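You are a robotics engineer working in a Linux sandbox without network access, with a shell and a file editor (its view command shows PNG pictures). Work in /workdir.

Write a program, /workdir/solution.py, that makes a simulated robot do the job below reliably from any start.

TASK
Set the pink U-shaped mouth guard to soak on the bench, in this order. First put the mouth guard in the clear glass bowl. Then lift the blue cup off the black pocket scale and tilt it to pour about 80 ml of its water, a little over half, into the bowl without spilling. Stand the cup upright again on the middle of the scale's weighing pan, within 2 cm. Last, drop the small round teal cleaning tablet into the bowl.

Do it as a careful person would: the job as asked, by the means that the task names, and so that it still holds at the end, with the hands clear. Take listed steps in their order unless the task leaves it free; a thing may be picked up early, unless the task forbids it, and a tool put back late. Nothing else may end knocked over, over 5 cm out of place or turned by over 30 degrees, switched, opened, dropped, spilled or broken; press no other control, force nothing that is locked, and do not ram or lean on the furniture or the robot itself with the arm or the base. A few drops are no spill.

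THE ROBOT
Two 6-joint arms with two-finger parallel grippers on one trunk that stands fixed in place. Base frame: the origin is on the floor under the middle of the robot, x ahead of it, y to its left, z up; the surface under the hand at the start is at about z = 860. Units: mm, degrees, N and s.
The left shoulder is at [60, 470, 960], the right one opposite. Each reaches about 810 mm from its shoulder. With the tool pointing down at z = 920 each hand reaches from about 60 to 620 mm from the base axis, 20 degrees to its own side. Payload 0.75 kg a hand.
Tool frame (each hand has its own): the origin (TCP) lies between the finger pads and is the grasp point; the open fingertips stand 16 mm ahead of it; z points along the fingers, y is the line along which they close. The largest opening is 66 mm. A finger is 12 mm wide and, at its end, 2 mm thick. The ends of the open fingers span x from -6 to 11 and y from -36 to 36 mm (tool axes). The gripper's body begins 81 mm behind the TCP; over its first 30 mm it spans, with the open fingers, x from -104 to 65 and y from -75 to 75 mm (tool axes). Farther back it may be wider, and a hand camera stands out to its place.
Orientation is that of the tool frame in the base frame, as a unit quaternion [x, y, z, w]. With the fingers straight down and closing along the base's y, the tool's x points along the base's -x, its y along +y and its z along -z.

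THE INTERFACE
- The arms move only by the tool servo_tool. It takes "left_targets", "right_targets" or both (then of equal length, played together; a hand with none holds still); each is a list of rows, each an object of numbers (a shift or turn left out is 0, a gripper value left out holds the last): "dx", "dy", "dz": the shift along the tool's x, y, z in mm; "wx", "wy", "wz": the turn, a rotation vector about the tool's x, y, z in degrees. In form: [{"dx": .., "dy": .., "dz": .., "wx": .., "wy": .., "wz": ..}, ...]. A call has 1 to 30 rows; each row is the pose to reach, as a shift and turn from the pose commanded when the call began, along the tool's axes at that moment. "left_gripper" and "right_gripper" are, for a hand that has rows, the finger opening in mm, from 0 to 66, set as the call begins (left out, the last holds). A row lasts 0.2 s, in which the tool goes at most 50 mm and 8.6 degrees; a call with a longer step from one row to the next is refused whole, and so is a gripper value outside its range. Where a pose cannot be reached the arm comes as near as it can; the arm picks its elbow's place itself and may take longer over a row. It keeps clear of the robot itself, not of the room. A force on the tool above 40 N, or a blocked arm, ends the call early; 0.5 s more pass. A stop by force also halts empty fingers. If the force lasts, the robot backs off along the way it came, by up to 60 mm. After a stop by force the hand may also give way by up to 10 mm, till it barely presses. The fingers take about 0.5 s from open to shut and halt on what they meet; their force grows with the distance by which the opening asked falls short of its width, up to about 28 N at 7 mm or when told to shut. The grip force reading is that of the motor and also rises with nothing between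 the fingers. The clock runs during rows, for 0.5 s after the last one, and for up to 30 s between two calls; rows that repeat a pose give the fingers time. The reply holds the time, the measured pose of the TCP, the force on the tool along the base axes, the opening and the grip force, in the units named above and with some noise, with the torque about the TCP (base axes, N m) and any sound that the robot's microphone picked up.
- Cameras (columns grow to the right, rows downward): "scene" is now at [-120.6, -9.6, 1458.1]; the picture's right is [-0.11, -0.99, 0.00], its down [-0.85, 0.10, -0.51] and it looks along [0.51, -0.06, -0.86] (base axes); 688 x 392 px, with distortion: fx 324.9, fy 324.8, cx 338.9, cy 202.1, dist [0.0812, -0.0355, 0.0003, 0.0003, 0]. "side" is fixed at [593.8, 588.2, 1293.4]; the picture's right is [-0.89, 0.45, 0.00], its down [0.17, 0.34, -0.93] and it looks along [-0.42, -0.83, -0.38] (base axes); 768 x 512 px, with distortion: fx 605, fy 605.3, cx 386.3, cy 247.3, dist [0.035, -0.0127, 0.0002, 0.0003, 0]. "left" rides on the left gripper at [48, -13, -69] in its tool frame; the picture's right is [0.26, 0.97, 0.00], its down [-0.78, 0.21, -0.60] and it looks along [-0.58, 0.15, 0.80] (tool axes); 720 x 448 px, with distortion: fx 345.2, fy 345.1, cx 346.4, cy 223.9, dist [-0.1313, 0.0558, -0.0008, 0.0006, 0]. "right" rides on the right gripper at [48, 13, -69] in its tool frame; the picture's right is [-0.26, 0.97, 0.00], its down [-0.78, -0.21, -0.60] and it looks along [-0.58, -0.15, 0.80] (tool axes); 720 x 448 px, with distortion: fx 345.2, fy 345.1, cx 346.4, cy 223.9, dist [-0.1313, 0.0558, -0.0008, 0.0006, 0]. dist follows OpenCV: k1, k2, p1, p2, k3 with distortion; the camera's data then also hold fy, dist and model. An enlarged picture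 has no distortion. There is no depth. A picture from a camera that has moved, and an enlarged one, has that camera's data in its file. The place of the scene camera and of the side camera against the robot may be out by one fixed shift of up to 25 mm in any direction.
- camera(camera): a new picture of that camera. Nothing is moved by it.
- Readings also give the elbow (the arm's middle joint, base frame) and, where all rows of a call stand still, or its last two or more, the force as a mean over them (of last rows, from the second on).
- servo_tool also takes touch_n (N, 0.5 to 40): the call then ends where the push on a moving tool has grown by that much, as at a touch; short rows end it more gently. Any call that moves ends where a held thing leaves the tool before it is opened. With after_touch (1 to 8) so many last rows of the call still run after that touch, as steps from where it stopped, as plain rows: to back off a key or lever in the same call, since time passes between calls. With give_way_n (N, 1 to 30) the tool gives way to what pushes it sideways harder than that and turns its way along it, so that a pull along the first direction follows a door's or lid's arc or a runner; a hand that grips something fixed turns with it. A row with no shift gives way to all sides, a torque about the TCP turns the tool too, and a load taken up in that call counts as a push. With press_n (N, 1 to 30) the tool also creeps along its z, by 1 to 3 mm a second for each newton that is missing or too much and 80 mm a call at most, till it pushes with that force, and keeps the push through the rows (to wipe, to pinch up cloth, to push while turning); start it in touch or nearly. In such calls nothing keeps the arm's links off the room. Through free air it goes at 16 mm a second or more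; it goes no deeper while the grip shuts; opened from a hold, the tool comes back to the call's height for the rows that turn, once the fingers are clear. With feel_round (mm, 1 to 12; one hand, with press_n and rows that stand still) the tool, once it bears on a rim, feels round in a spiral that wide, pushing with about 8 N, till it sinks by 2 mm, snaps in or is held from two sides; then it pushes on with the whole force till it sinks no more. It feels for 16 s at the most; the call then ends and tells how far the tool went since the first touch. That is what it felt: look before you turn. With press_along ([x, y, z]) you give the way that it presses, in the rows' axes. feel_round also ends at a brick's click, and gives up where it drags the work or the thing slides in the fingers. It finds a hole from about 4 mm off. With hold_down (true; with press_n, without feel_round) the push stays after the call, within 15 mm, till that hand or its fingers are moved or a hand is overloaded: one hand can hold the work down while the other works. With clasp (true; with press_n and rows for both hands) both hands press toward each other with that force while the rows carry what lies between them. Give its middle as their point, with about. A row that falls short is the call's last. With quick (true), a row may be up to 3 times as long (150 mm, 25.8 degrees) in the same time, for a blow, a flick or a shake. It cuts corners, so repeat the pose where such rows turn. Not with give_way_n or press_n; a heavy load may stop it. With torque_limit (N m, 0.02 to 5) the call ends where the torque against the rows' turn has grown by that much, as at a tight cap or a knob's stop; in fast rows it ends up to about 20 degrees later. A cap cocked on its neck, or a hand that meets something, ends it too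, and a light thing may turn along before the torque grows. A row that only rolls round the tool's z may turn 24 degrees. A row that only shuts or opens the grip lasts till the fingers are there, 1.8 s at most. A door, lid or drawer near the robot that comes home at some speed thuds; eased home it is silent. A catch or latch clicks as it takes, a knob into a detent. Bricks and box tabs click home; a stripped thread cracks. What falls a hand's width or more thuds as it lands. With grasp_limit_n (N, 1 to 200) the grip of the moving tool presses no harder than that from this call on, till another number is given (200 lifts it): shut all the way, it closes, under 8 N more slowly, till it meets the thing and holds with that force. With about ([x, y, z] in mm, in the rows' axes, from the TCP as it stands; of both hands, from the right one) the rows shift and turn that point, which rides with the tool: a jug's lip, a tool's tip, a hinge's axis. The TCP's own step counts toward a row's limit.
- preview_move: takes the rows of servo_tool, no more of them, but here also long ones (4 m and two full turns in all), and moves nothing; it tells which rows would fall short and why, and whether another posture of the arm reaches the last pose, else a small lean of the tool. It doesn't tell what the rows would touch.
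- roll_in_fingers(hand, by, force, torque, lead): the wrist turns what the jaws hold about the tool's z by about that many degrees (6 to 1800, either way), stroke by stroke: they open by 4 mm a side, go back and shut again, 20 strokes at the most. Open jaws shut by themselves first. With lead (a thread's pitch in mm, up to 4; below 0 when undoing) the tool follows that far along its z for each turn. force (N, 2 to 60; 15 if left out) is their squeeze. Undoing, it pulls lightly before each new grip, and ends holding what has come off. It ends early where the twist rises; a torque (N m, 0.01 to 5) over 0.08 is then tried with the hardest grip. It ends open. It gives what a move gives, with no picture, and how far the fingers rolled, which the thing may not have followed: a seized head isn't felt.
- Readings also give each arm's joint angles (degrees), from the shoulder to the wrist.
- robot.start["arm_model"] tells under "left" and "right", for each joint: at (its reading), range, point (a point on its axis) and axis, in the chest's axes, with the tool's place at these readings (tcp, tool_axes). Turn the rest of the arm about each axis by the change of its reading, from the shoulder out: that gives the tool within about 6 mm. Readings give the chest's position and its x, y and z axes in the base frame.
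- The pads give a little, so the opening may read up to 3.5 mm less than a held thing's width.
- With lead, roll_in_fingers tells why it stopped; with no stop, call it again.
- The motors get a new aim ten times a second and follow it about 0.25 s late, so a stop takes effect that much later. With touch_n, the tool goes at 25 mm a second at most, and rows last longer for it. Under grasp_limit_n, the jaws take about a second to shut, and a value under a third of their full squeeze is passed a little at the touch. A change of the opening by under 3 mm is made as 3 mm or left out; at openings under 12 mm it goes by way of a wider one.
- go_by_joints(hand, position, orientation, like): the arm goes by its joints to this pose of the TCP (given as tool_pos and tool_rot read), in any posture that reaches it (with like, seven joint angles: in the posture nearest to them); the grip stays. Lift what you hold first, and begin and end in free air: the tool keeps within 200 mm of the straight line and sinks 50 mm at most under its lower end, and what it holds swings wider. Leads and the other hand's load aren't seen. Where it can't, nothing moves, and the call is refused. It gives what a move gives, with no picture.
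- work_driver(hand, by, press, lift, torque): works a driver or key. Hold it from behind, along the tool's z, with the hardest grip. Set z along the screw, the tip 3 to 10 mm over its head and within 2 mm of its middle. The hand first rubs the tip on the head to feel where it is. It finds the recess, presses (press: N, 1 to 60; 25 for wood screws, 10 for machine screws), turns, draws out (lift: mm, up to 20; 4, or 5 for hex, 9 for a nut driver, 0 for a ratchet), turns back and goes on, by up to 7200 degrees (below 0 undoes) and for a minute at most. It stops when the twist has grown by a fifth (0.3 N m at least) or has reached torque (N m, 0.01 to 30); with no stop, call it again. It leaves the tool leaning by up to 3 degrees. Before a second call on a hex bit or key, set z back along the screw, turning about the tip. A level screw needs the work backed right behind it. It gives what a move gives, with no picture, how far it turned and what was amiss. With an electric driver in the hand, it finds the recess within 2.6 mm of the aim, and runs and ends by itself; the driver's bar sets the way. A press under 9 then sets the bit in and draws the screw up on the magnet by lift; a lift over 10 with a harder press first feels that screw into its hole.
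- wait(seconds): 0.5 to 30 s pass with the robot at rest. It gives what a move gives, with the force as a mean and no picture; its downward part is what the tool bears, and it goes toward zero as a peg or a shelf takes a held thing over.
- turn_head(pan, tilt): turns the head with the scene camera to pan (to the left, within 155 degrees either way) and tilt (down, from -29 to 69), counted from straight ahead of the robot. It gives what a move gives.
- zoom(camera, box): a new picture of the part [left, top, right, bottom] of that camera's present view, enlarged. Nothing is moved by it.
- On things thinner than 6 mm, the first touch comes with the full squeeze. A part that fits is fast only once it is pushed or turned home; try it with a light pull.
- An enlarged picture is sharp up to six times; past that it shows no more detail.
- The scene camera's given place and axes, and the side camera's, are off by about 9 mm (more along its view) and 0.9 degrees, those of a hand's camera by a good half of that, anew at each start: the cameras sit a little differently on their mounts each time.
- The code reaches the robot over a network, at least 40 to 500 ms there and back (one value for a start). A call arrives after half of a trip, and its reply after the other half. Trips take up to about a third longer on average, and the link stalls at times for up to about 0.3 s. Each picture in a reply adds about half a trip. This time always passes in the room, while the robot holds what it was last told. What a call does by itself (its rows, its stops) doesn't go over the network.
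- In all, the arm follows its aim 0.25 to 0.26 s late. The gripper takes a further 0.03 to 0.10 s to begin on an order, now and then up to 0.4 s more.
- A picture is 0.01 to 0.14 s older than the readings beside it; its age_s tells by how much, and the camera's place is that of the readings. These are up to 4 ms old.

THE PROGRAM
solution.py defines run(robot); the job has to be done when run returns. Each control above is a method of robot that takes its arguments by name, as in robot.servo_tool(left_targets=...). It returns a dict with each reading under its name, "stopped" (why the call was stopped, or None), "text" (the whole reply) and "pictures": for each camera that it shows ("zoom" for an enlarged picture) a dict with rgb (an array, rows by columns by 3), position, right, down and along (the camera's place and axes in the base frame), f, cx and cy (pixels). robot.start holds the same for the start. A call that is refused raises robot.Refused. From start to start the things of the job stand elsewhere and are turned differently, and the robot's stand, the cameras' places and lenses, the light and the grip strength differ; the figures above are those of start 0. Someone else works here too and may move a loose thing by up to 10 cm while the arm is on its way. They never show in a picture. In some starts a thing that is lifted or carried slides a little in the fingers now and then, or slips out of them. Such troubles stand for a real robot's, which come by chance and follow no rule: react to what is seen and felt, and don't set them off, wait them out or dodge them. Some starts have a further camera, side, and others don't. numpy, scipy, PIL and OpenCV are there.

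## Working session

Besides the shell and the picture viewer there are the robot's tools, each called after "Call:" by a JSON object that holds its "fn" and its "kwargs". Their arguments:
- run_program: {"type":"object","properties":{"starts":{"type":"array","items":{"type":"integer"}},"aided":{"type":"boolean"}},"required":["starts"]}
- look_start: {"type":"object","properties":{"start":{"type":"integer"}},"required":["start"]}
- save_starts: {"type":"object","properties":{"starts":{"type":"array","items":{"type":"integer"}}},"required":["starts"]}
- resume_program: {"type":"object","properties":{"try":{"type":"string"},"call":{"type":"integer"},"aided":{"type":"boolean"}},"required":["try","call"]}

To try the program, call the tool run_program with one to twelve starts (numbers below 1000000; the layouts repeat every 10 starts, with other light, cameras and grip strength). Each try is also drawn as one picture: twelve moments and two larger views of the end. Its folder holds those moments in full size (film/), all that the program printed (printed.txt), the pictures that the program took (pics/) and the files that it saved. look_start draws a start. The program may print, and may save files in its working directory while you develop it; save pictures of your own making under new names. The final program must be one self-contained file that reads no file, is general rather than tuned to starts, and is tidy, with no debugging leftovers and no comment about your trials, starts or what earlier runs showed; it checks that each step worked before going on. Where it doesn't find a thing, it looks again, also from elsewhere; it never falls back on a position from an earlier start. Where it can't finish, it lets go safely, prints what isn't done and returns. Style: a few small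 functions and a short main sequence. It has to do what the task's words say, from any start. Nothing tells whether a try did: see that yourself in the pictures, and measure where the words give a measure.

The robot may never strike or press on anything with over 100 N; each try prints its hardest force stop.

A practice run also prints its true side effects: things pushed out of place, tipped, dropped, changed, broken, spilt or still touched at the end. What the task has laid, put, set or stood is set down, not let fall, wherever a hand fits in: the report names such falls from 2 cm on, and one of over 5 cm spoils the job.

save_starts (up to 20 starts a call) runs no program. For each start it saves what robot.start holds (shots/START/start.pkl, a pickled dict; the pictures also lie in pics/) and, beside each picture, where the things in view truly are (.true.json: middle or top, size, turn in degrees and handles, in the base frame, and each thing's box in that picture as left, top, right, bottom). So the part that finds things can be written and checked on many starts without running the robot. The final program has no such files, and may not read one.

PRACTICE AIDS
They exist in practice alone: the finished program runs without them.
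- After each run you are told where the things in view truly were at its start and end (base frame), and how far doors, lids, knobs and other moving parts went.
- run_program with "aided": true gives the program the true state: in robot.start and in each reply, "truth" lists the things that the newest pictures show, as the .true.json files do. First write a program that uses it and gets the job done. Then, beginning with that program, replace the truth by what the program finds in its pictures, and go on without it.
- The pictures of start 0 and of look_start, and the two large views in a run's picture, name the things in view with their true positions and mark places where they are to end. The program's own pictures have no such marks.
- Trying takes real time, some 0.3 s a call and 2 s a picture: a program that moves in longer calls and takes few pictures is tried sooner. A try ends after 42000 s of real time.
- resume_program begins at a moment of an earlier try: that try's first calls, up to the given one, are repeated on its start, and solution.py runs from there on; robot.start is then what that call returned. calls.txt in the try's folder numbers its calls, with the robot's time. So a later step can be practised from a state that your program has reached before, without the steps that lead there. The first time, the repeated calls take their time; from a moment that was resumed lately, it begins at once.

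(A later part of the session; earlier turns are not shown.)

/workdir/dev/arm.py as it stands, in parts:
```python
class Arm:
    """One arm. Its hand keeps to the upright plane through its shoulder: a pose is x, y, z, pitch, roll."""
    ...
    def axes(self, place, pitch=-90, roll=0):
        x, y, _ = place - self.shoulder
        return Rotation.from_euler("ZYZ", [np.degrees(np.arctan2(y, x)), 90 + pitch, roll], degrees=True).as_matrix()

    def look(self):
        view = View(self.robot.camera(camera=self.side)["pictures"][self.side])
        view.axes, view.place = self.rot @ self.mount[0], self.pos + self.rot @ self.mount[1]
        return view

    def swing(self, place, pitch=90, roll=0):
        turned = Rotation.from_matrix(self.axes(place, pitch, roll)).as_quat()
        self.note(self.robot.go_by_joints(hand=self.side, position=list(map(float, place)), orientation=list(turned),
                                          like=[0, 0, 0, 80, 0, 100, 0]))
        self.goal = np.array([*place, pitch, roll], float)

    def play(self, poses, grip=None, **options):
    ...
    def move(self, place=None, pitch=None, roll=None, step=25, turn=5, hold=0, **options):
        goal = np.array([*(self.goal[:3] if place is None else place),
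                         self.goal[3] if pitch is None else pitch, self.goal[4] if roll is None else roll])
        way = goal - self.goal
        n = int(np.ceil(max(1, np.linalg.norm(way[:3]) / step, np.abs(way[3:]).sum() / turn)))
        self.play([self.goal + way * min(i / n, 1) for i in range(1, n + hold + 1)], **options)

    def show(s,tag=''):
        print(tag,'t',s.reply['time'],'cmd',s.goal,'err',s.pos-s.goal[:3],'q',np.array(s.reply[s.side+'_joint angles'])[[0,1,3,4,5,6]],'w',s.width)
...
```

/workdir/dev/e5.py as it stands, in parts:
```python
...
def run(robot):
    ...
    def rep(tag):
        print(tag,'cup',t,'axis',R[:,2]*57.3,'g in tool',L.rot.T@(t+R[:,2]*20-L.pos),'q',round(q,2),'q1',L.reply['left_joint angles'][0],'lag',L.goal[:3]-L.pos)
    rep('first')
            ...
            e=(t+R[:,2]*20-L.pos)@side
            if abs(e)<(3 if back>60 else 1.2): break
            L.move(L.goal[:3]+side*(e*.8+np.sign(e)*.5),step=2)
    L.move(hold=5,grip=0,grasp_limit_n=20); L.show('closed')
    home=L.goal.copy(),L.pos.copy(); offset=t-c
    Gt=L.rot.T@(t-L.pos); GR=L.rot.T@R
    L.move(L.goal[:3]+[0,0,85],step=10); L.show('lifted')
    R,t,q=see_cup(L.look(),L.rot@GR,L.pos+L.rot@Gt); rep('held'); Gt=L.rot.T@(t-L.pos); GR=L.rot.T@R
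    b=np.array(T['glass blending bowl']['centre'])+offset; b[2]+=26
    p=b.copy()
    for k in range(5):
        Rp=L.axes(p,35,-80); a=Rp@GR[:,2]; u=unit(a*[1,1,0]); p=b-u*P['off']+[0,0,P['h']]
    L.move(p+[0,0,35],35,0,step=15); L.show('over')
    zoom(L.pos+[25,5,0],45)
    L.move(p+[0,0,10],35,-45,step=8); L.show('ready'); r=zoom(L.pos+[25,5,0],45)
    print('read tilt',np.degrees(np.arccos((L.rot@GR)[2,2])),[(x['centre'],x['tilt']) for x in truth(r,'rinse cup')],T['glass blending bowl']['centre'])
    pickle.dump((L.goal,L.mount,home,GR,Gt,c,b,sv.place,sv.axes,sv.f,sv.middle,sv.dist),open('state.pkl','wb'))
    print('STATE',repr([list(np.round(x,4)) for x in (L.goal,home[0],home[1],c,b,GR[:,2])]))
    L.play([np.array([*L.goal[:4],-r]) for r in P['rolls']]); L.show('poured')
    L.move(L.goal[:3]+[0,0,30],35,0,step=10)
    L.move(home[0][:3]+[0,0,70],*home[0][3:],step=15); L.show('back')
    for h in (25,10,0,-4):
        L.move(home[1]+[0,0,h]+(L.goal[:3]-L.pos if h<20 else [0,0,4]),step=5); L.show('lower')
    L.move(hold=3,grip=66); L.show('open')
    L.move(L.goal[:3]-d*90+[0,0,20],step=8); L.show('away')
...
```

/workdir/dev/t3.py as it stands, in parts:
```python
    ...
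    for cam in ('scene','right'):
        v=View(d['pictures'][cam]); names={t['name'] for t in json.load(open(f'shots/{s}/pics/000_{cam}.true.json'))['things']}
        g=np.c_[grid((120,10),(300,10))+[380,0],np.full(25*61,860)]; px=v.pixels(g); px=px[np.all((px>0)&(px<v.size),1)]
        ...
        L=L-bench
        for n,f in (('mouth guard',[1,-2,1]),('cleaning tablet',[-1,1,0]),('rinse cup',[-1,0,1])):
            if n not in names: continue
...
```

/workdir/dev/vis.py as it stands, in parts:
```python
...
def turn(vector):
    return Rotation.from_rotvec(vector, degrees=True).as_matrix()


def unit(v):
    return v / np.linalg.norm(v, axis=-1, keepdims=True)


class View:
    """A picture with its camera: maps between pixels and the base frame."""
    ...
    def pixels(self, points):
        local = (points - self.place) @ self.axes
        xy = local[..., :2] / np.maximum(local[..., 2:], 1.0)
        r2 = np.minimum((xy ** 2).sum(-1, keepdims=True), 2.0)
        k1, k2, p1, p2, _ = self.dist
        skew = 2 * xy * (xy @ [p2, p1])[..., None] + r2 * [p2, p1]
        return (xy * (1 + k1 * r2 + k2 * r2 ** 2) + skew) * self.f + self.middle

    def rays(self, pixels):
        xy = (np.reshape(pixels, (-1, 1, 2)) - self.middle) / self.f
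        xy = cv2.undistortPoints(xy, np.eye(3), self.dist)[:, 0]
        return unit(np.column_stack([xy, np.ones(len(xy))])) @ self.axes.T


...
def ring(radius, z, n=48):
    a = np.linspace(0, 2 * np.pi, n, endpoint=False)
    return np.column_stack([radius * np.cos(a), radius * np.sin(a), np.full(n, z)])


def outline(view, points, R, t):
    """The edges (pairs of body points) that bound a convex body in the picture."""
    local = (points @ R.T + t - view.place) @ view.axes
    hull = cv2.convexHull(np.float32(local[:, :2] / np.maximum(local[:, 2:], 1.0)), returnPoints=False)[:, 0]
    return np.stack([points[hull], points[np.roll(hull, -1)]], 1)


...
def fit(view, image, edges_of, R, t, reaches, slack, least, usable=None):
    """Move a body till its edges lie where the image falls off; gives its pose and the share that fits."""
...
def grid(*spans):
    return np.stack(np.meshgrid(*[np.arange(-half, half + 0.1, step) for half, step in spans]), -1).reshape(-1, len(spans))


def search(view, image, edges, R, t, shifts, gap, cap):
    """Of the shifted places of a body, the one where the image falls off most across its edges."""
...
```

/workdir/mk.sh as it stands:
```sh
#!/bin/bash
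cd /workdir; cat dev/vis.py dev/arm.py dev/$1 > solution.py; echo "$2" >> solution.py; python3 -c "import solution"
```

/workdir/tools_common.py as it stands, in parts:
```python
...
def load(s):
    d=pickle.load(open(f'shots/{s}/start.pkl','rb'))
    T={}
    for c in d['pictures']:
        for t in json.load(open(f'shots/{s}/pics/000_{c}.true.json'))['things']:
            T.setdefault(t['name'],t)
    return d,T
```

```bash
cd /workdir/dev; cat > e6.py <<'E'
import pickle,sys,builtins
LOG=open('log.txt','w') if 'import solution' not in ' '.join(sys.orig_argv) else None
def print(*a): builtins.print(*a,file=LOG,flush=True)
CUP=np.vstack([ring(36,95),ring(30,0)])
TABLET=np.vstack([ring(10,7),ring(10,0)])
ARC=np.radians(np.linspace(-106,106,31))
GUARD=np.array([[27.5*np.sin(a),28-33*np.cos(a),z] for a in ARC for z in (0,10)])
PINK,TEAL,BLUE=np.array([[.30,.10],[-.65,.04],[-.46,.47]])
def tint(view,colour):
    logs=np.log(view.rgb+8); c=logs[...,::2]-logs[...,1:2]
    c=c-np.median(c[logs[...,1]>=np.median(logs[...,1])],axis=0)
    return np.float32((c@colour-1.5*abs(c@(colour[::-1]*[1,-1])))/(colour@colour))
def drop(view,pixels,z):
    r=view.rays(pixels); return view.place+r*((z-view.place[2])/np.minimum(r[:,2:],-.05))
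def see_small(v,body,colour,t0):
    img=tint(v,colour)
    n,lab,st,_=cv2.connectedComponentsWithStats(np.uint8(cv2.GaussianBlur(img,(0,0),1)>.5))
    best=None
    for i in np.nonzero(st[:,4]>60)[0][1:]:
        P=drop(v,np.argwhere(lab==i)[:,::-1].astype(float),t0[2]+5)
        size=sorted(cv2.minAreaRect(np.float32(P[:,:2]))[1])
        cost=np.linalg.norm(P.mean(0)-t0)/60+abs(np.log((np.array(size)+1)/(np.sort(np.ptp(body,axis=0)[:2])+2))).sum()*3
        if best is None or cost<best[0]: best=cost,P,size
    cost,P,size=best
    M=cv2.moments(cv2.convexHull(np.float32(P[:,:2]))); mid=np.array([M['m10']/M['m00'],M['m01']/M['m00'],t0[2]])
    back=unit(mid[:2]-P.mean(0)[:2]); R=turn([0,0,np.degrees(np.arctan2(-back[0],back[1]))])
    return R,mid-R@[0,19.5 if body is GUARD else 0,0],cost,size
def fit_small(v,body,colour,R,t):
    img=np.clip(tint(v,colour),0,1)*100
    return fit(v,img,lambda R,t:outline(v,body,R,t),R,t,(6,4,2,1,1),[3,3,15,15,15,15],5)
def truth(r,name): return [x for x in r['truth'] if x['name']==name]
def see_cup(v,R,t,wide=False):
    img=v.rgb[...,2]-v.rgb[...,0]
    t=search(v,img,outline(v,CUP,R,t),R,t,(grid((48,4),(40,4),(30,15)) if wide else grid((20,2),(8,4),(8,8)))@v.axes.T,3,40)
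    return fit(v,img,lambda R,t:outline(v,CUP,R,t),R,t,(8,5,3,2,1),[3,3,3,20,20,20],1.5)
def steepest(arm,p):
    d=p-arm.shoulder
    for pitch in range(90,20,-1):
        if np.linalg.norm(d-200*arm.axes(p,pitch)[:,2])<590: break
    return pitch
def run(robot):
    L=Arm(robot,'left'); A=Arm(robot,'right')
    L.swing(np.array([300,470,1150.])); A.swing(np.array([300,-470,1150.]))
    robot.turn_head(pan=0,tilt=48)
    sv=View(robot.camera(camera='scene')['pictures']['scene'])
    T={}
    def zoom(p,h=35,tag=''):
        u,v=sv.pixels(np.array(p,float)); r=robot.zoom(camera='scene',box=[u-h,v-h,u+h,v+h])
        for x in r['truth']:
            if x['name'] in T and x['name'] in ('mouth guard','cleaning tablet','rinse cup','glass blending bowl','pocket scale') and np.linalg.norm(np.subtract(x['centre'],T[x['name']]['centre']))>15: print('  moved',x['name'],x['centre'],r.get('time'))
            T[x['name']]=x
        pickle.dump(r,open('z_%s.pkl'%tag,'wb')); return r
    def at(n,z): return np.array([*T[n]['centre'][:2],z],float)
    def pinch(name,body,colour,opening):
        zoom([380,-30,860],105,'survey_'+name[0]); t=c=at(name,860)
        A.move(t+[0,0,120],90,0,grip=opening)
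        v=A.look(); R,t,cost,size=see_small(v,body,colour,t); print(name,'blob',t,cost,size)
        R,t,q=fit_small(v,body,colour,R,t)
        roll=0
        if body is GUARD:
            y=A.axes(t,90).T@R[:,1]; roll=(np.degrees(np.arctan2(-y[0],y[1]))+90)%180-90
        for h in (85,58,36,36,36,36):
            print('  at',A.pos-t,'t',t,'axis',R[:,2]*57.3,'yaw',round(np.degrees(np.arctan2(R[1,0],R[0,0]))),'q',round(q,2),'lag',A.goal[:3]-A.pos)
            if A.pos[2]-t[2]<42 and np.linalg.norm((A.pos-t)[:2])<2.5: break
            A.move(A.goal[:3]+t+R[:,2]*h-A.pos,90,roll,step=10)
            v=A.look(); R,t,q=fit_small(v,body,colour,R,t)
        A.move(A.goal[:3]+t+R[:,2]*17.5-A.pos,step=5); A.show('down'); print('  tips',A.pos-t)
        A.move(hold=5,grip=0,grasp_limit_n=15); A.show('closed'); A.look()
        GR,Gt=A.rot.T@R,A.rot.T@(t-A.pos)
        A.move(A.goal[:3]+[0,0,100],step=15); A.show('lifted'); A.look()
        return GR,Gt,t-(c+(R@[0,-16,0] if body is GUARD else 0))
    GR,Gt,off=pinch('mouth guard',GUARD,PINK,40); print('offset',off)
    b=at('glass blending bowl',866)+off; d=A.axes(b)[:,0]
    p=b+d*14+[0,0,45]; pitch=steepest(A,p+[0,0,45]); roll=min((90,-90),key=lambda r:(A.axes(p,pitch,r)@GR[:,1])@d)
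    low=((GUARD@GR.T+Gt)@A.axes(p,pitch,roll).T)[:,2].min(); p[2]=b[2]-low
    A.move(p+[0,0,75],pitch,roll); A.show('over bowl'); r=zoom(b+[0,0,40],45,'guard_over'); A.look()
    print('true guard',[(x['centre'],x['tilt']) for x in truth(r,'mouth guard')],T['glass blending bowl']['centre'],'read',A.pos+A.rot@(Gt+GR@[0,16,5])-off)
    b=at('glass blending bowl',866)+off; p[:2]=(b+d*14)[:2]
    A.move(p+[0,0,30],step=10); A.move(A.goal[:3]+p+[0,0,5]-A.pos,step=6); A.show('in bowl'); r=zoom(b+[0,0,20],45,'guard_in')
    print('true guard',[(x['centre'],x['tilt']) for x in truth(r,'mouth guard')])
    A.move(hold=3,grip=26); A.move(A.goal[:3]-A.rot[:,2]*40+[0,0,60],step=10); A.move([300,-470,1150],90,0)
    zoom([380,-30,860],105,'survey_cup'); zoom(b,35,'bowl_guard')
    c=at('rinse cup',879); zoom(c+[-20,0,20],35,'scale0')
    d,side,_=L.axes(c).T
    L.move(c-d*100+[0,0,170]); L.move(c-d*100+[0,0,45],35,step=20)
    R,t,q=see_cup(L.look(),np.eye(3),c,True)
    def rep(tag):
        print(tag,'cup',t,'axis',R[:,2]*57.3,'g in tool',L.rot.T@(t+R[:,2]*20-L.pos),'q',round(q,2),'q1',L.reply['left_joint angles'][0],'lag',L.goal[:3]-L.pos)
    rep('first')
    for back,up in ((70,28),(48,16),(34,9),(16,3),(0,0)):
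        d,side,_=L.axes(t).T; a=R[:,2]
        pitch=35+np.degrees(np.arctan2(a@d,a[2])); roll=-np.degrees(np.arcsin(a@side))/np.cos(np.radians(35))
        g=t+a*(20+up)-d*back
        L.move(g+(L.goal[:3]-L.pos),*((pitch,roll) if back>40 else ()),step=8)
        for k in range(8 if back>30 else 1):
            if back<20: break
            R,t,q=see_cup(L.look(),R,t); rep(str(back))
            e=(t+R[:,2]*20-L.pos)@side
            if abs(e)<(3 if back>60 else 1.2): break
            L.move(L.goal[:3]+side*(e*.8+np.sign(e)*.5),step=2)
    L.move(hold=5,grip=0,grasp_limit_n=20); L.show('closed')
    home=L.goal.copy(),L.pos.copy(); offset=t-c; print('offset',offset)
    Gt=L.rot.T@(t-L.pos); GR=L.rot.T@R; up0=L.rot[2].copy(); a0=GR[:,2].copy()
    L.move(L.goal[:3]+[0,0,85],step=10); L.show('lifted')
    R,t,q=see_cup(L.look(),L.rot@GR,L.pos+L.rot@Gt); rep('held'); Gt=L.rot.T@(t-L.pos); GR=L.rot.T@R
    def over():
        b=at('glass blending bowl',905)+offset; p=b.copy()
        for k in range(5):
            Rp=L.axes(p,35,-80); a=Rp@GR[:,2]; u=unit(a*[1,1,0]); p=b-u*95+[0,0,36]
        return b,p
    b,p=over()
    L.move(p+[0,0,35],35,0,step=15); L.show('over')
    r=zoom(L.pos+[25,5,0],45,'cup_over'); print('true cup',[(x['centre'],x['tilt']) for x in truth(r,'rinse cup')],'read',L.pos+L.rot@(Gt+GR[:,2]*47.5)-offset)
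    b,p=over()
    L.move(p+[0,0,10],35,-45,step=8); L.show('ready'); r=zoom(L.pos+[25,5,0],45,'cup_ready')
    R,t,q=see_cup(L.look(),L.rot@GR,L.pos+L.rot@Gt); rep('held'); a2=L.rot.T@R[:,2]
    tilt=lambda a,more:np.degrees(np.arccos((L.rot@turn([0,0,-more])@a)[2]))
    print('read tilt',tilt(a2,0),[(x['centre'],x['tilt']) for x in truth(r,'rinse cup')],T['glass blending bowl']['centre'])
    more=min(np.arange(20,60,.1),key=lambda m:abs(tilt(a2,m)-65.3)); print('more',more,'tilts',[round(tilt(a,more),1) for a in (up0,a0,GR[:,2],a2)])
    pickle.dump(dict(goal=L.goal,rot=L.rot,pos=L.pos,up0=up0,a0=a0,a1=GR[:,2],a2=a2,more=more,home=home,offset=offset,Gt=Gt),open('state.pkl','wb'))
    up=list(45+more*np.arange(1,6)/5); L.play([np.array([*L.goal[:4],-r]) for r in up+up[-1:]*6+up[-2::-1]+[45]]); L.show('poured')
    L.move(L.goal[:3]+[0,0,30],35,0,step=10)
    L.move(home[0][:3]+[0,0,70],*home[0][3:],step=15); L.show('back'); zoom(c+[-20,0,20],45,'cup_back'); L.look()
    for h in (25,10,0,-4):
        L.move(home[1]+[0,0,h]+(L.goal[:3]-L.pos if h<20 else [0,0,4]),step=5); L.show('lower')
    L.move(hold=3,grip=66); L.show('open')
    L.move(L.goal[:3]-d*90+[0,0,20],step=8); L.show('away')
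    L.move(L.goal[:3]-d*30+[0,0,120]); L.move([300,470,1150],90,0)
    zoom(c+[-20,0,20],35,'scale1'); zoom(b,35,'bowl_water')
    GR,Gt,off=pinch('cleaning tablet',TABLET,TEAL,40); print('offset',off)
    p=at('glass blending bowl',915)+off; pitch=steepest(A,p+[0,0,45])
    A.move(p+[0,0,50],pitch,0); r=zoom(b+[0,0,20],45,'tablet_over'); A.move(p+[0,0,3],step=10); r=zoom(b+[0,0,20],45,'tablet_in')
    print('true tablet',[(x['centre'],x['tilt']) for x in truth(r,'cleaning tablet')])
    A.move(hold=3,grip=34); A.move(A.goal[:3]+[0,0,70],step=15); A.move([300,-470,1150],90,0)
    zoom(b,35,'end')
E
/workdir/mk.sh e6.py; ls /workdir
```

```text
dev
mk.sh
mont.py
pics
runs
shots
solution.py
start0
tools_common.py
```

Call:
{"fn": "run_program", "kwargs": {"starts": [20,21], "aided": true}}

```text
start 20: the program ran to its end; ended at 154 s after 100 calls; force stops 2, the hardest at 50 N; side effects: spilled 35 ml or g; gram scale was pushed out of place; blend bowl was pushed out of place; rinse cup is still touched; something was spilt; picture: runs/009_start20/film.png
truly, at the start (base frame, mm): mouth guard middle [326.0, -324.0, 865.0], turned 149.0 degrees; glass blending bowl middle [308.0, -86.0, 885.0], turned 104.0 degrees; rinse cup middle [424.0, 125.0, 927.0], turned -95.0 degrees; pocket scale pan top [424.0, 125.0, 879.0], turned -95.0 degrees; cleaning tablet middle [454.0, -318.0, 864.0], turned 163.0 degrees; tare button middle [357.0, 96.0, 879.0], slid to -0.0 (shut 0.0, open 3.0); pocket scale middle [404.0, 126.0, 869.0], turned -95.0 degrees; battery test button middle [541.0, -335.0, 883.0], slid to -0.0 (shut 0.0, open 3.0); sunday morning lid middle [518.0, -427.0, 884.0], turned to -0.0 degrees (shut 0.0, open 110.0);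 battery tester middle [575.0, -315.0, 877.0], turned -95.0 degrees; monday morning lid middle [515.0, -453.0, 884.0], turned to -0.0 degrees (shut 0.0, open 110.0); battery contact spring middle [606.0, -292.0, 887.0], slid to -0.0 (shut 0.0, open 3.0); tuesday morning lid middle [513.0, -479.0, 884.0], turned to -0.0 degrees (shut 0.0, open 110.0); lipstick cap middle [589.0, 70.0, 910.0], turned -95.0 degrees; wednesday morning lid middle [511.0, -505.0, 884.0], turned to -0.0 degrees (shut 0.0, open 110.0); lipstick middle [589.0, 70.0, 893.0], turned -95.0 degrees
truly, at the end (base frame, mm): mouth guard middle [339.0, 224.0, 870.0], turned -134.0 degrees; glass blending bowl middle [354.0, 217.0, 885.0], turned 153.0 degrees; rinse cup middle [284.0, 471.0, 1104.0], turned -42.0 degrees; pocket scale pan top [505.0, 221.0, 879.0], turned -125.0 degrees; cleaning tablet middle [352.0, 254.0, 874.0], turned -48.0 degrees; tuesday morning lid middle [513.0, -479.0, 884.0], turned to -0.0 degrees (shut 0.0, open 110.0); wednesday morning lid middle [511.0, -505.0, 884.0], turned to -0.0 degrees (shut 0.0, open 110.0); distilled water bottle cap middle [621.0, 428.0, 1021.0], turned -95.0 degrees; monday morning lid middle [515.0, -453.0, 884.0], turned to -0.0 degrees (shut 0.0, open 110.0); thursday morning lid middle [508.0, -532.0, 884.0], turned to -0.0 degrees (shut 0.0, open 110.0); sunday morning lid middle [518.0, -427.0, 884.0], turned to -0.0 degrees (shut 0.0, open 110.0); friday morning lid middle [506.0, -558.0, 884.0], turned to -0.0 degrees (shut 0.0, open 110.0); saturday morning lid middle [504.0, -584.0, 884.0], turned to -0.0 degrees (shut 0.0, open 110.0); morning pill organizer middle [513.0, -506.0, 871.0], turned -95.0 degrees; tare button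 middle [433.0, 230.0, 879.0], slid to -0.0 (shut 0.0, open 3.0); distilled water bottle middle [621.0, 428.0, 943.0], turned -95.0 degrees
truly, parts that move: tare button slides from 0 (shut) to 3 (open) mm: -0 at the start, -0 to -0 on the way, -0 at the end; battery test button slides from 0 (shut) to 3 (open) mm: -0 at the start, -0 to -0 on the way, -0 at the end; sunday morning lid turns from 0 (shut) to 110 (open) degrees: -0 at the start, -0 to -0 on the way, -0 at the end; monday morning lid turns from 0 (shut) to 110 (open) degrees: -0 at the start, -0 to -0 on the way, -0 at the end; battery contact spring slides from 0 (shut) to 3 (open) mm: -0 at the start, -0 to -0 on the way, -0 at the end; tuesday morning lid turns from 0 (shut) to 110 (open) degrees: -0 at the start, -0 to -0 on the way, -0 at the end; wednesday morning lid turns from 0 (shut) to 110 (open) degrees: -0 at the start, -0 to -0 on the way, -0 at the end; thursday morning lid turns from 0 (shut) to 110 (open) degrees: -0 at the start, -0 to -0 on the way, -0 at the end

start 21: the program ran to its end; ended at 126 s after 98 calls; force stops 0; side effects: none; picture: runs/009_start21/film.png
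truly, at the start (base frame, mm): mouth guard middle [395.0, -142.0, 865.0], turned 158.0 degrees; glass blending bowl middle [491.0, 72.0, 885.0], turned 76.0 degrees; rinse cup middle [478.0, 217.0, 927.0], turned -94.0 degrees; pocket scale pan top [478.0, 217.0, 879.0], turned -94.0 degrees; cleaning tablet middle [492.0, -259.0, 864.0], turned 76.0 degrees; tare button middle [412.0, 187.0, 879.0], slid to -0.0 (shut 0.0, open 3.0); pocket scale middle [458.0, 218.0, 869.0], turned -94.0 degrees; lipstick cap middle [645.0, 165.0, 910.0], turned -94.0 degrees; lipstick middle [645.0, 165.0, 893.0], turned -94.0 degrees; battery test button middle [605.0, -240.0, 883.0], slid to -0.0 (shut 0.0, open 3.0); bronzer compact lid middle [638.0, 65.0, 872.0], turned to -0.0 degrees (shut 0.0, open 120.0)
truly, at the end (base frame, mm): mouth guard middle [491.0, 58.0, 875.0], turned 70.0 degrees; glass blending bowl middle [494.0, 67.0, 885.0], turned 69.0 degrees; rinse cup middle [479.0, 216.0, 927.0], turned -95.0 degrees; pocket scale pan top [478.0, 217.0, 879.0], turned -94.0 degrees; cleaning tablet middle [494.0, -252.0, 864.0], turned 92.0 degrees; saturday morning lid middle [572.0, -490.0, 884.0], turned to -0.0 degrees (shut 0.0, open 110.0); friday morning lid middle [574.0, -464.0, 884.0], turned to -0.0 degrees (shut 0.0, open 110.0); thursday morning lid middle [576.0, -438.0, 884.0], turned to -0.0 degrees (shut 0.0, open 110.0); wednesday morning lid middle [577.0, -411.0, 884.0], turned to -0.0 degrees (shut 0.0, open 110.0); tuesday morning lid middle [579.0, -385.0, 884.0], turned to -0.0 degrees (shut 0.0, open 110.0); morning pill organizer middle [580.0, -412.0, 871.0], turned -94.0 degrees; monday morning lid middle [581.0, -359.0, 884.0],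 turned to -0.0 degrees (shut 0.0, open 110.0); vitamin tablet middle [570.0, -561.0, 867.0], turned -94.0 degrees; distilled water bottle cap middle [670.0, 524.0, 1021.0], turned -94.0 degrees; vitamin tablet middle [569.0, -589.0, 867.0], turned -94.0 degrees; sunday morning lid middle [583.0, -332.0, 884.0], turned to -0.0 degrees (shut 0.0, open 110.0)
truly, parts that move: tare button slides from 0 (shut) to 3 (open) mm: -0 at the start, -0 to -0 on the way, -0 at the end; battery test button slides from 0 (shut) to 3 (open) mm: -0 at the start, -0 to -0 on the way, -0 at the end; bronzer compact lid turns from 0 (shut) to 120 (open) degrees: -0 at the start, -0 to -0 on the way, -0 at the end; saturday morning lid turns from 0 (shut) to 110 (open) degrees: -0 at the start, -0 to -0 on the way, -0 at the end; friday morning lid turns from 0 (shut) to 110 (open) degrees: -0 at the start, -0 to -0 on the way, -0 at the end; thursday morning lid turns from 0 (shut) to 110 (open) degrees: -0 at the start, -0 to -0 on the way, -0 at the end; wednesday morning lid turns from 0 (shut) to 110 (open) degrees: -0 at the start, -0 to -0 on the way, -0 at the end; tuesday morning lid turns from 0 (shut) to 110 (open) degrees: -0 at the start, -0 to -0 on the way, -0 at the end
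```

```bash
cd /workdir; ls runs/009_start20 | tr '\n' ' '; cut -c1-190 runs/009_start20/log.txt
```

```text
calls.txt film film.png log.txt pics printed.txt solution.py state.pkl z_bowl_guard.pkl z_bowl_water.pkl z_cup_back.pkl z_cup_over.pkl z_cup_ready.pkl z_end.pkl z_guard_in.pkl z_guard_over.pkl z_scale0.pkl z_scale1.pkl z_survey_c.pkl z_survey_cup.pkl z_survey_m.pkl z_tablet_in.pkl z_tablet_over.pkl mouth guard blob [ 335.  -304.6  860. ] 0.3622540121362221 [40.211708068847656, 56.605712890625]
  at [ -8.  -20.6 121.7] t [ 333.7 -307.7  857.9] axis [-4.   3.3 57.1] yaw 154 q 0.62 lag [0.3 4.3 0.4]
  at [-11.4  13.1  96.4] t [ 339.  -312.7  845.3] axis [-2.9  4.6 57. ] yaw 151 q 0.6 lag [0.4 1.1 1.3]
  at [-6.7  8.9 58.8] t [ 341.4 -314.2  846.3] axis [-3.5  6.6 56.8] yaw 146 q 0.5 lag [ 1.8 -1.6 -0.8]
  at [-2.   3.6 36.2] t [ 343.2 -314.4  846. ] axis [-5.7  7.1 56.6] yaw 146 q 0.5 lag [-0.2 -0.8 -1. ]
  at [-3.4  3.  35.2] t [ 343.6 -314.3  845.4] axis [-6.2  7.3 56.5] yaw 147 q 0.5 lag [-0.7  0.5 -0.1]
  at [-6.   6.2 35.7] t [ 345.3 -316.5  844.9] axis [-7.4  8.7 56.2] yaw 142 q 0.48 lag [-0.3  1.2  0.2]
STOPPED stopped in row 4 (right hand): the force on the tool passed its limit at 50 N (the readings are from after the stop); the commanded pose is now the measured one
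down t 23.6 cmd [ 342.2 -312.5  861.4   90.    56.5] err [-1.2  3.7 15. ] q [ 29.7   4.  122.6   0.3  52.6  56.3] w 40.0
  tips [-2.6  6.2 32.2]
closed t 27.1 cmd [ 342.2 -312.5  861.4   90.    56.5] err [-0.4  3.7 15.1] q [ 29.7   4.  122.6   0.2  52.3  56.7] w 13.0
lifted t 29.7 cmd [ 342.2 -312.5  961.4   90.    56.5] err [-4.2  1.7  5.4] q [ 29.7  -4.  112.9   0.2  71.7  56.6] w 13.0
offset [  9.   -4.5 -15. ]
over bowl t 32.9 cmd [324.8 -78.9 961.4  90.   90. ] err [-4.2 -0.  15.1] q [56.6 22.6 74.7 -0.6 82.  89.9] w 13.0
  moved mouth guard [312.0, -89.0, 965.0] None
true guard [([312.0, -89.0, 965.0], 0)] [308.0, -86.0, 885.0] read [302.2 -92.7 965. ]
in bowl t 37.9 cmd [326.9 -82.6 870.3  90.   90. ] err [-2.4  4.6 22.2] q [56.3 26.9 84.2 -0.6 67.6 90.3] w 13.0
  moved mouth guard [315.0, -89.0, 881.0] None
true guard [([315.0, -89.0, 881.0], 1)]
first cup [423.1 121.9 873.8] axis [ 0.6 -1.9 57.3] g in tool [-37.7  -3.8  97.6] q 0.9 q1 43.2 lag [-1.2  0.4  2.8]
70 cup [421.3 119.2 875.7] axis [ 0.  -1.1 57.3] g in tool [-29.9  -1.6  71.2] q 0.88 q1 43.8 lag [ 2.8 -2.9  8.6]
48 cup [421.2 119.8 875.7] axis [ 0.  -0.9 57.3] g in tool [-18.6   0.6  47.2] q 0.82 q1 43.9 lag [ 3.4 -4.2 10.4]
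34 cup [421.4 120.  876.1] axis [ 0.  -0.9 57.3] g in tool [-14.5   1.8  31.8] q 0.63 q1 44.0 lag [ 4.3 -3.6 11.1]
34 cup [421.4 120.1 875.8] axis [ 0.  -0.9 57.3] g in tool [-13.2   1.2  31.7] q 0.65 q1 43.9 lag [ 4.4 -2.4 10.5]
closed t 67.6 cmd [424.3 117.2 904.4  35.8   0.9] err [ -2.    2.4 -10.2] q [ 43.9  15.7 120.6  -2.7  -8.8   2. ] w 58.9
offset [-2.6 -4.9 -3.2]
lifted t 69.6 cmd [424.3 117.2 989.4  35.8   0.9] err [ -3.8   3.  -70.6] q [ 44.1  12.  118.4 -10.4  -0.4   9.9] w 58.9
held cup [421.  120.5 901.3] axis [-0.7 -0.3 57.3] g in tool [-1.9  0.3 -1.6] q 0.41 q1 44.1 lag [ 3.8 -3.  70.6]
over t 75.4 cmd [ 240.3 -160.1  972.8   35.     0. ] err [  5.1   5.3 -50.7] q [73.2 35.  80.8  4.4 10.6 -4.5] w 58.9
  moved mouth guard [264.0, -128.0, 873.0] None
  moved glass blending bowl [263.0, -131.0, 889.0] None
  moved rinse cup [248.0, -152.0, 953.0] None
true cup [([248.0, -152.0, 953.0], 2)] read [ 247.8 -147.9  955.3]
ready t 78.5 cmd [ 189.5 -199.2  947.8   35.   -45. ] err [ -1.9   1.8 -43.4] q [79.1 41.6 72.7  1.5 11.5 43.6] w 58.3
  moved mouth guard [206.0, -162.0, 854.0] None
  moved glass blending bowl [209.0, -170.0, 874.0] None
  moved rinse cup [205.0, -188.0, 930.0] None
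held cup [ 174.8 -194.9  892.1] axis [34.7  6.9 45.1] g in tool [-0.1  0.2 -6. ] q 0.52 q1 79.1 lag [ 1.9 -1.8 43.4]
read tilt 38.13123683551229 [([205.0, -188.0, 930.0], 40)] [209.0, -170.0, 874.0]
more 34.1000000000002 tilts [np.float64(62.0), np.float64(61.7), np.float64(60.2), np.float64(65.3)]
poured t 83.4 cmd [ 189.5 -199.2  947.8   35.   -45. ] err [ -4.5   0.4 -47.5] q [79.3 42.3 72.   2.3 12.  44.2] w 57.0
back t 92.8 cmd [424.3 117.2 974.4  35.8   0.9] err [ -2.7  -3.9 -58.3] q [ 44.5  13.2 118.3  -4.2  -3.1   4.1] w 56.1
  moved mouth guard [393.0, 154.0, 879.0] None
  moved glass blending bowl [408.0, 153.0, 893.0] None
  moved rinse cup [416.0, 126.0, 949.0] None
  moved pocket scale [477.0, 216.0, 869.0] None
lower t 96.6 cmd [422.3 119.6 923.2  35.8   0.9] err [ 7.1 -8.3 -6.7] q [ 44.2  14.8 120.4  -0.3 -13.3  -1. ] w 55.8
lower t 98.2 cmd [415.2 127.9 910.9  35.8   0.9] err [ 11.7 -15.3   6. ] q [ 44.2  14.8 122.3  -0.7 -17.4  -0.5] w 55.8
STOPPED stopped in row 4 (left hand): the force on the tool passed its limit at 40 N (the readings are from after the stop); the commanded pose is now the measured one
lower t 99.7 cmd [410.6 134.9 888.2  35.8   0.9] err [ 14.7 -21.3  28.6] q [ 44.2  14.8 123.5  -1.1 -20.3   0.1] w 55.8
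lower t 101.7 cmd [407.6 140.9 861.6  35.8   0.9] err [ 21.4 -30.7  55.7] q [ 44.1  16.3 123.6  -1.3 -24.9   0.2] w 55.8
open t 103.5 cmd [407.6 140.9 861.6  35.8   0.9] err [ 21.5 -30.7  52.7] q [ 44.   16.7 123.6  -1.8 -25.2   1. ] w 65.7
away t 106.6 cmd [343.  203.5 881.6  35.8   0.9] err [ 24.  -29.7  32.5] q [ 43.8   5.  142.6  -0.7 -32.1   0.8] w 65.7
  moved mouth guard [338.0, 224.0, 870.0] None
  moved glass blending bowl [354.0, 217.0, 885.0] None
  moved rinse cup [281.0, 471.0, 1105.0] None
cleaning tablet blob [ 453.3 -317.6  860. ] 0.5341118786212818 [18.855754852294922, 19.98637580871582]
  at [ -9.7  -0.5 137. ] t [ 456.8 -316.9  849.3] axis [-3.6 -0.8 57.2] yaw -85 q 1.0 lag [ 6.9 -0.6 -6.3]
  at [-1.7  1.6 86.9] t [ 456.4 -316.   853.2] axis [-7.8 -2.5 56.7] yaw -80 q 1.0 lag [  3.6  -4.3 -12.3]
  at [-8.7 -0.2 56.7] t [ 457.8 -316.4  854.5] axis [-11.1  -3.1  56.1] yaw -82 q 0.99 lag [  3.1  -6.3 -12.9]
  at [-7.2 -2.6 33.6] t [ 457.5 -316.5  855.9] axis [-11.1  -3.4  56.1] yaw -87 q 0.88 lag [  3.7  -5.5 -12.6]
  at [-7.4 -2.7 33.6] t [ 457.4 -316.7  855. ] axis [-9.4 -3.3 56.4] yaw -86 q 0.89 lag [  4.2  -4.8 -10.1]
  at [-8.3 -2.8 34.6] t [ 457.4 -316.7  854.5] axis [-0.1 -1.9 57.3] yaw -87 q 1.0 lag [ 6.6 -4.2 -8.7]
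down t 128.9 cmd [ 465.4 -320.4  864.3   90.     0. ] err [-5.   3.7 12. ] q [20.7 21.2 97.   0.7 61.7 -0.7] w 40.0
  tips [ 4.  -0.5 21.3]
closed t 132.0 cmd [ 465.4 -320.4  864.3   90.     0. ] err [-3.7  1.3 11.8] q [20.4 21.3 97.   0.4 61.6 -0.6] w 18.6
lifted t 134.6 cmd [ 465.4 -320.4  964.3   90.     0. ] err [-6.1  2.6 -7.3] q [20.7 16.8 87.4  0.5 77.8 -0.4] w 18.6
offset [ 2.4  1.8 -5. ]
  moved cleaning tablet [353.0, 226.0, 956.0] None
  moved pocket scale [489.0, 233.0, 869.0] None
  moved cleaning tablet [353.0, 228.0, 913.0] None
true tablet [([353.0, 228.0, 913.0], 59)]
  moved cleaning tablet [352.0, 254.0, 874.0] None
```

View /workdir/runs/009_start20/film.png

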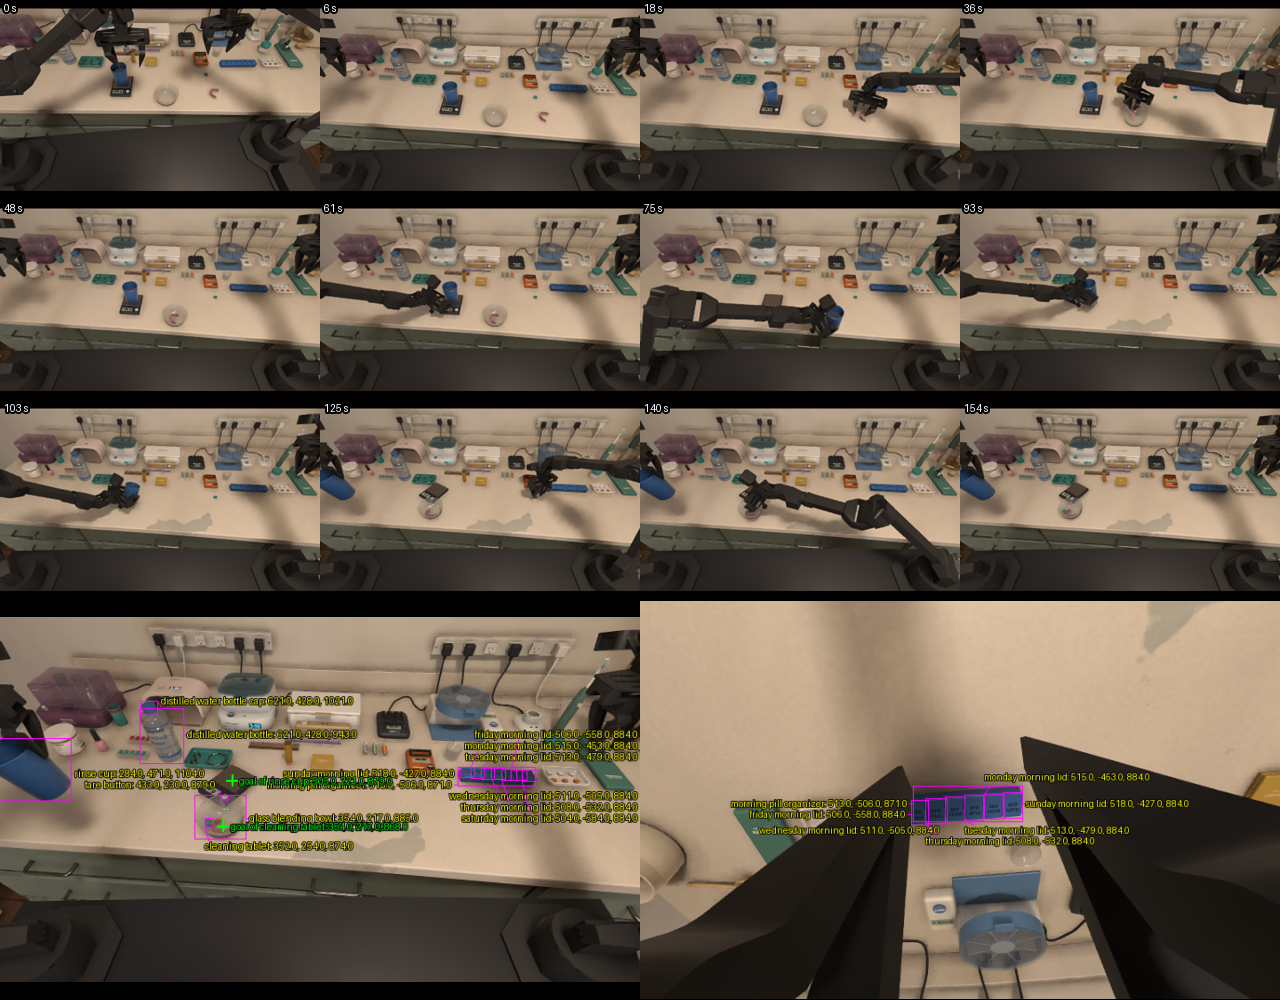

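```bash
cd /workdir; cut -c1-170 runs/009_start21/log.txt; cat > dev/zm.py <<'E'
import sys,pickle,glob
from PIL import Image,ImageDraw
cols,w=int(sys.argv[1]),int(sys.argv[2]); ims=[]
for f in sys.argv[3:]:
    i=Image.fromarray(pickle.load(open(f,'rb'))['pictures']['zoom']['rgb']); i=i.resize((w,i.height*w//i.width),Image.LANCZOS)
    ImageDraw.Draw(i).text((2,2),f[5:],fill=(0,0,255)); ims.append(i)
h=ims[0].height; W=Image.new('RGB',(cols*w,h*-(-len(ims)//cols)))
for k,i in enumerate(ims): W.paste(i,(k%cols*w,k//cols*h))
W.save('/tmp/m.png')
E
python3 dev/zm.py 3 560 runs/009_start21/z_{survey_m,guard_over,guard_in,cup_over,cup_ready,cup_back,scale0,scale1,bowl_water}.pkl
```

```text
mouth guard blob [ 404.8 -136.3  860. ] 0.5290581127579765 [38.828590393066406, 56.27654266357422]
  at [ -9.6  -7.7 117.1] t [ 402.7 -138.8  855.8] axis [ 0.1 -0.6 57.3] yaw 168 q 0.62 lag [1.9 4.5 7.1]
  at [-3.5  4.5 88. ] t [ 406.5 -139.2  857.5] axis [ 0.3 -2.9 57.2] yaw 160 q 0.59 lag [ 1.7 -0.5  2.4]
  at [ 3.4 -7.7 61. ] t [ 403.6 -134.6  855. ] axis [-0.   1.6 57.3] yaw 166 q 0.6 lag [ 1.5 -0.3  1.8]
  at [-1.7 -1.9 39.5] t [ 406.4 -134.9  851.3] axis [-1.4  3.2 57.2] yaw 166 q 0.53 lag [0.4 2.9 2. ]
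  at [-4.   0.6 34.3] t [ 407.5 -135.   849.2] axis [-2.   5.4 57. ] yaw 165 q 0.5 lag [2.5 4.4 5.8]
  at [-2.2  5.8 37. ] t [ 409.2 -136.5  847.8] axis [-2.6  7.8 56.7] yaw 161 q 0.46 lag [1.7 3.5 6. ]
down t 19.6 cmd [ 411.8 -131.8  870.9   90.    56.4] err [-2.7  2.8  4.1] q [44.3 31.8 79.4  0.  68.9 56.5] w 40.7
  tips [-2.3  8.3 25.7]
closed t 23.2 cmd [ 411.8 -131.8  870.9   90.    56.4] err [-0.8 -1.5  3.2] q [43.9 31.7 79.9 -0.1 68.7 56.5] w 13.3
lifted t 25.5 cmd [ 411.8 -131.8  970.9   90.    56.4] err [ -2.5  -2.3 -25.2] q [43.9 29.3 69.8  0.1 83.9 56.1] w 13.3
offset [ 9.  -9.4 -8.9]
over bowl t 29.4 cmd [508.9  73.4 974.8  48.   90. ] err [ -0.4  -4.3 -13.7] q [50.2 51.9 35.2  0.2 52.7 89.7] w 13.1
  moved mouth guard [503.0, 68.0, 953.0] None
true guard [([503.0, 68.0, 953.0], 40)] [491.0, 72.0, 885.0] read [495.3  79.  944.3]
in bowl t 32.8 cmd [508.3  75.9 910.7  48.   90. ] err [ 1.2 -3.  -6.3] q [50.4 53.1 44.1  0.  41.6 90. ] w 13.1
  moved mouth guard [505.0, 72.0, 896.0] None
true guard [([505.0, 72.0, 896.0], 41)]
  moved mouth guard [499.0, 73.0, 870.0] None
first cup [482.7 220.8 873.2] axis [ 1.8 -0.8 57.3] g in tool [-34.2   4.4 101.3] q 0.92 q1 31.0 lag [-1.1 -0.7 -0.6]
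70 cup [482.6 220.3 874.5] axis [ 1.3 -0.4 57.3] g in tool [-28.6   2.5  71.8] q 0.9 q1 31.0 lag [ 5.  -1.   4.9]
48 cup [482.1 220.2 874.6] axis [ 0.9 -0.3 57.3] g in tool [-18.7  -0.9  47. ] q 0.83 q1 30.6 lag [ 6.3 -2.   6.9]
34 cup [482.8 219.7 870.4] axis [ 0.6 -0.  57.3] g in tool [-10.2  -0.7  35.2] q 0.61 q1 30.6 lag [ 5.7 -2.2  6.8]
closed t 58.2 cmd [487.6 217.3 897.   36.3  -0.4] err [-3.   1.4 -5.5] q [ 30.6  14.6 123.4   0.  -11.    0.3] w 58.2
offset [ 4.8  2.7 -8.6]
lifted t 60.6 cmd [487.6 217.3 982.   36.3  -0.4] err [ -4.5   1.5 -28.5] q [ 30.7   6.2 118.4   0.4   5.1   0.1] w 58.2
held cup [480.9 220.  937.8] axis [ 0.6 -0.4 57.3] g in tool [-1.9 -0.2 -4.5] q 0.38 q1 30.7 lag [ 4.5 -1.5 28.5]
over t 64.6 cmd [465.1 -19.1 967.4  35.    0. ] err [ -1.1   2.9 -13.4] q [50.3 29.  84.7 -0.7 13.1  0.5] w 58.2
  moved rinse cup [456.0, -17.0, 990.0] None
true cup [([456.0, -17.0, 990.0], 2)] read [456.5 -16.5 994.2]
ready t 67.1 cmd [465.1 -19.1 942.4  35.  -45. ] err [-0.8  1.1 -7.7] q [50.4 30.7 86.2  0.5  9.2 44.3] w 58.2
  moved rinse cup [466.0, -5.0, 966.0] None
held cup [455.9 -24.7 922.3] axis [18.6 27.6 46.7] g in tool [-1.  -0.6 -5.1] q 0.42 q1 50.4 lag [ 0.8 -1.1  7.7]
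read tilt 35.48318091897188 [([466.0, -5.0, 966.0], 36)] [494.0, 67.0, 885.0]
more 40.000000000000284 tilts [np.float64(65.5), np.float64(65.9), np.float64(64.3), np.float64(65.3)]
poured t 71.2 cmd [465.1 -19.1 942.4  35.  -45. ] err [-0.3  2.  -9.6] q [50.4 30.8 86.3 -1.8  9.1 47.5] w 58.0
back t 77.4 cmd [487.6 217.3 967.   36.3  -0.4] err [ -0.8  -1.2 -21.1] q [ 30.7   7.8 118.3   1.6   3.1  -1.3] w 58.0
  moved mouth guard [491.0, 58.0, 875.0] None
  moved rinse cup [481.0, 215.0, 981.0] None
lower t 80.3 cmd [484.6 218.7 920.5  36.3  -0.4] err [-0.5  0.1 -1.7] q [ 30.6  10.7 122.3  -1.4  -5.8   1.8] w 58.0
lower t 81.7 cmd [485.1 218.6 903.2  36.3  -0.4] err [-1.1  0.5 -2.8] q [ 30.6  13.2 123.2  -0.9  -9.3   1.2] w 58.0
lower t 82.7 cmd [485.7 218.2 894.3  36.3  -0.4] err [-1.   0.4 -1.7] q [ 30.6  14.5 123.4  -0.6 -10.9   1. ] w 58.0
lower t 83.7 cmd [485.6 218.3 889.2  36.3  -0.4] err [ 0.4 -0.4  2.3] q [ 30.6  15.  123.4  -0.5 -11.9   0.9] w 58.0
open t 86.2 cmd [485.6 218.3 889.2  36.3  -0.4] err [ 0.3 -0.3  2. ] q [ 30.6  15.  123.4   0.1 -11.9   0.3] w 66.0
away t 89.3 cmd [408.1 264.1 909.2  36.3  -0.4] err [ -0.7   0.6 -11.7] q [ 30.6   0.8 141.6   0.6 -14.1  -0.1] w 66.0
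  moved rinse cup [479.0, 216.0, 927.0] None
cleaning tablet blob [ 491.7 -269.7  860. ] 0.6900613351281896 [18.691909790039062, 19.850351333618164]
  at [ -6.4   8.1 127.6] t [ 495.3 -269.8  847.7] axis [-3.8  1.6 57.2] yaw -99 q 1.0 lag [3.1 2.7 4.7]
  at [-4.   1.8 85.8] t [ 495.7 -266.3  850.8] axis [-8.3  0.  56.7] yaw -96 q 1.0 lag [ 1.1 -0.2  0.6]
  at [-8.3 -3.2 55.9] t [ 496.2 -263.9  852.5] axis [-13.3  -1.5  55.7] yaw -100 q 1.0 lag [0.5 0.6 0.3]
  at [-7.4 -4.3 32.8] t [ 496.3 -262.4  853.9] axis [-18.2  -3.1  54.2] yaw -100 q 1.0 lag [-0.5  2.4  1.2]
  at [-12.7  -3.4  27.4] t [ 497.1 -261.9  854.2] axis [-22.9  -3.9  52.4] yaw -101 q 1.0 lag [0.  3.4 7.5]
  at [-15.5  -1.7  27.2] t [ 497.7 -261.8  854.1] axis [-24.4  -6.4  51.4] yaw -97 q 1.0 lag [ 0.5  2.6 13.4]
down t 106.8 cmd [ 493.  -262.5  887.8   90.     0. ] err [-5.4 -1.6 -6. ] q [25.7 29.6 81.9  0.  69.9 -0.2] w 40.2
  tips [-10.4  -2.5  28.3]
closed t 110.0 cmd [ 493.  -262.5  887.8   90.     0. ] err [-3.6 -1.9 -5.6] q [25.6 29.7 81.7  0.  69.7 -0.2] w 0.0
lifted t 112.1 cmd [ 493.  -262.5  987.8   90.     0. ] err [ -2.8  -0.6 -25.1] q [25.7 27.4 69.7  0.  86.1 -0.3] w 0.0
offset [ 6.  -2.6 -6.5]
true tablet [([494.0, -252.0, 864.0], 0)]
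```

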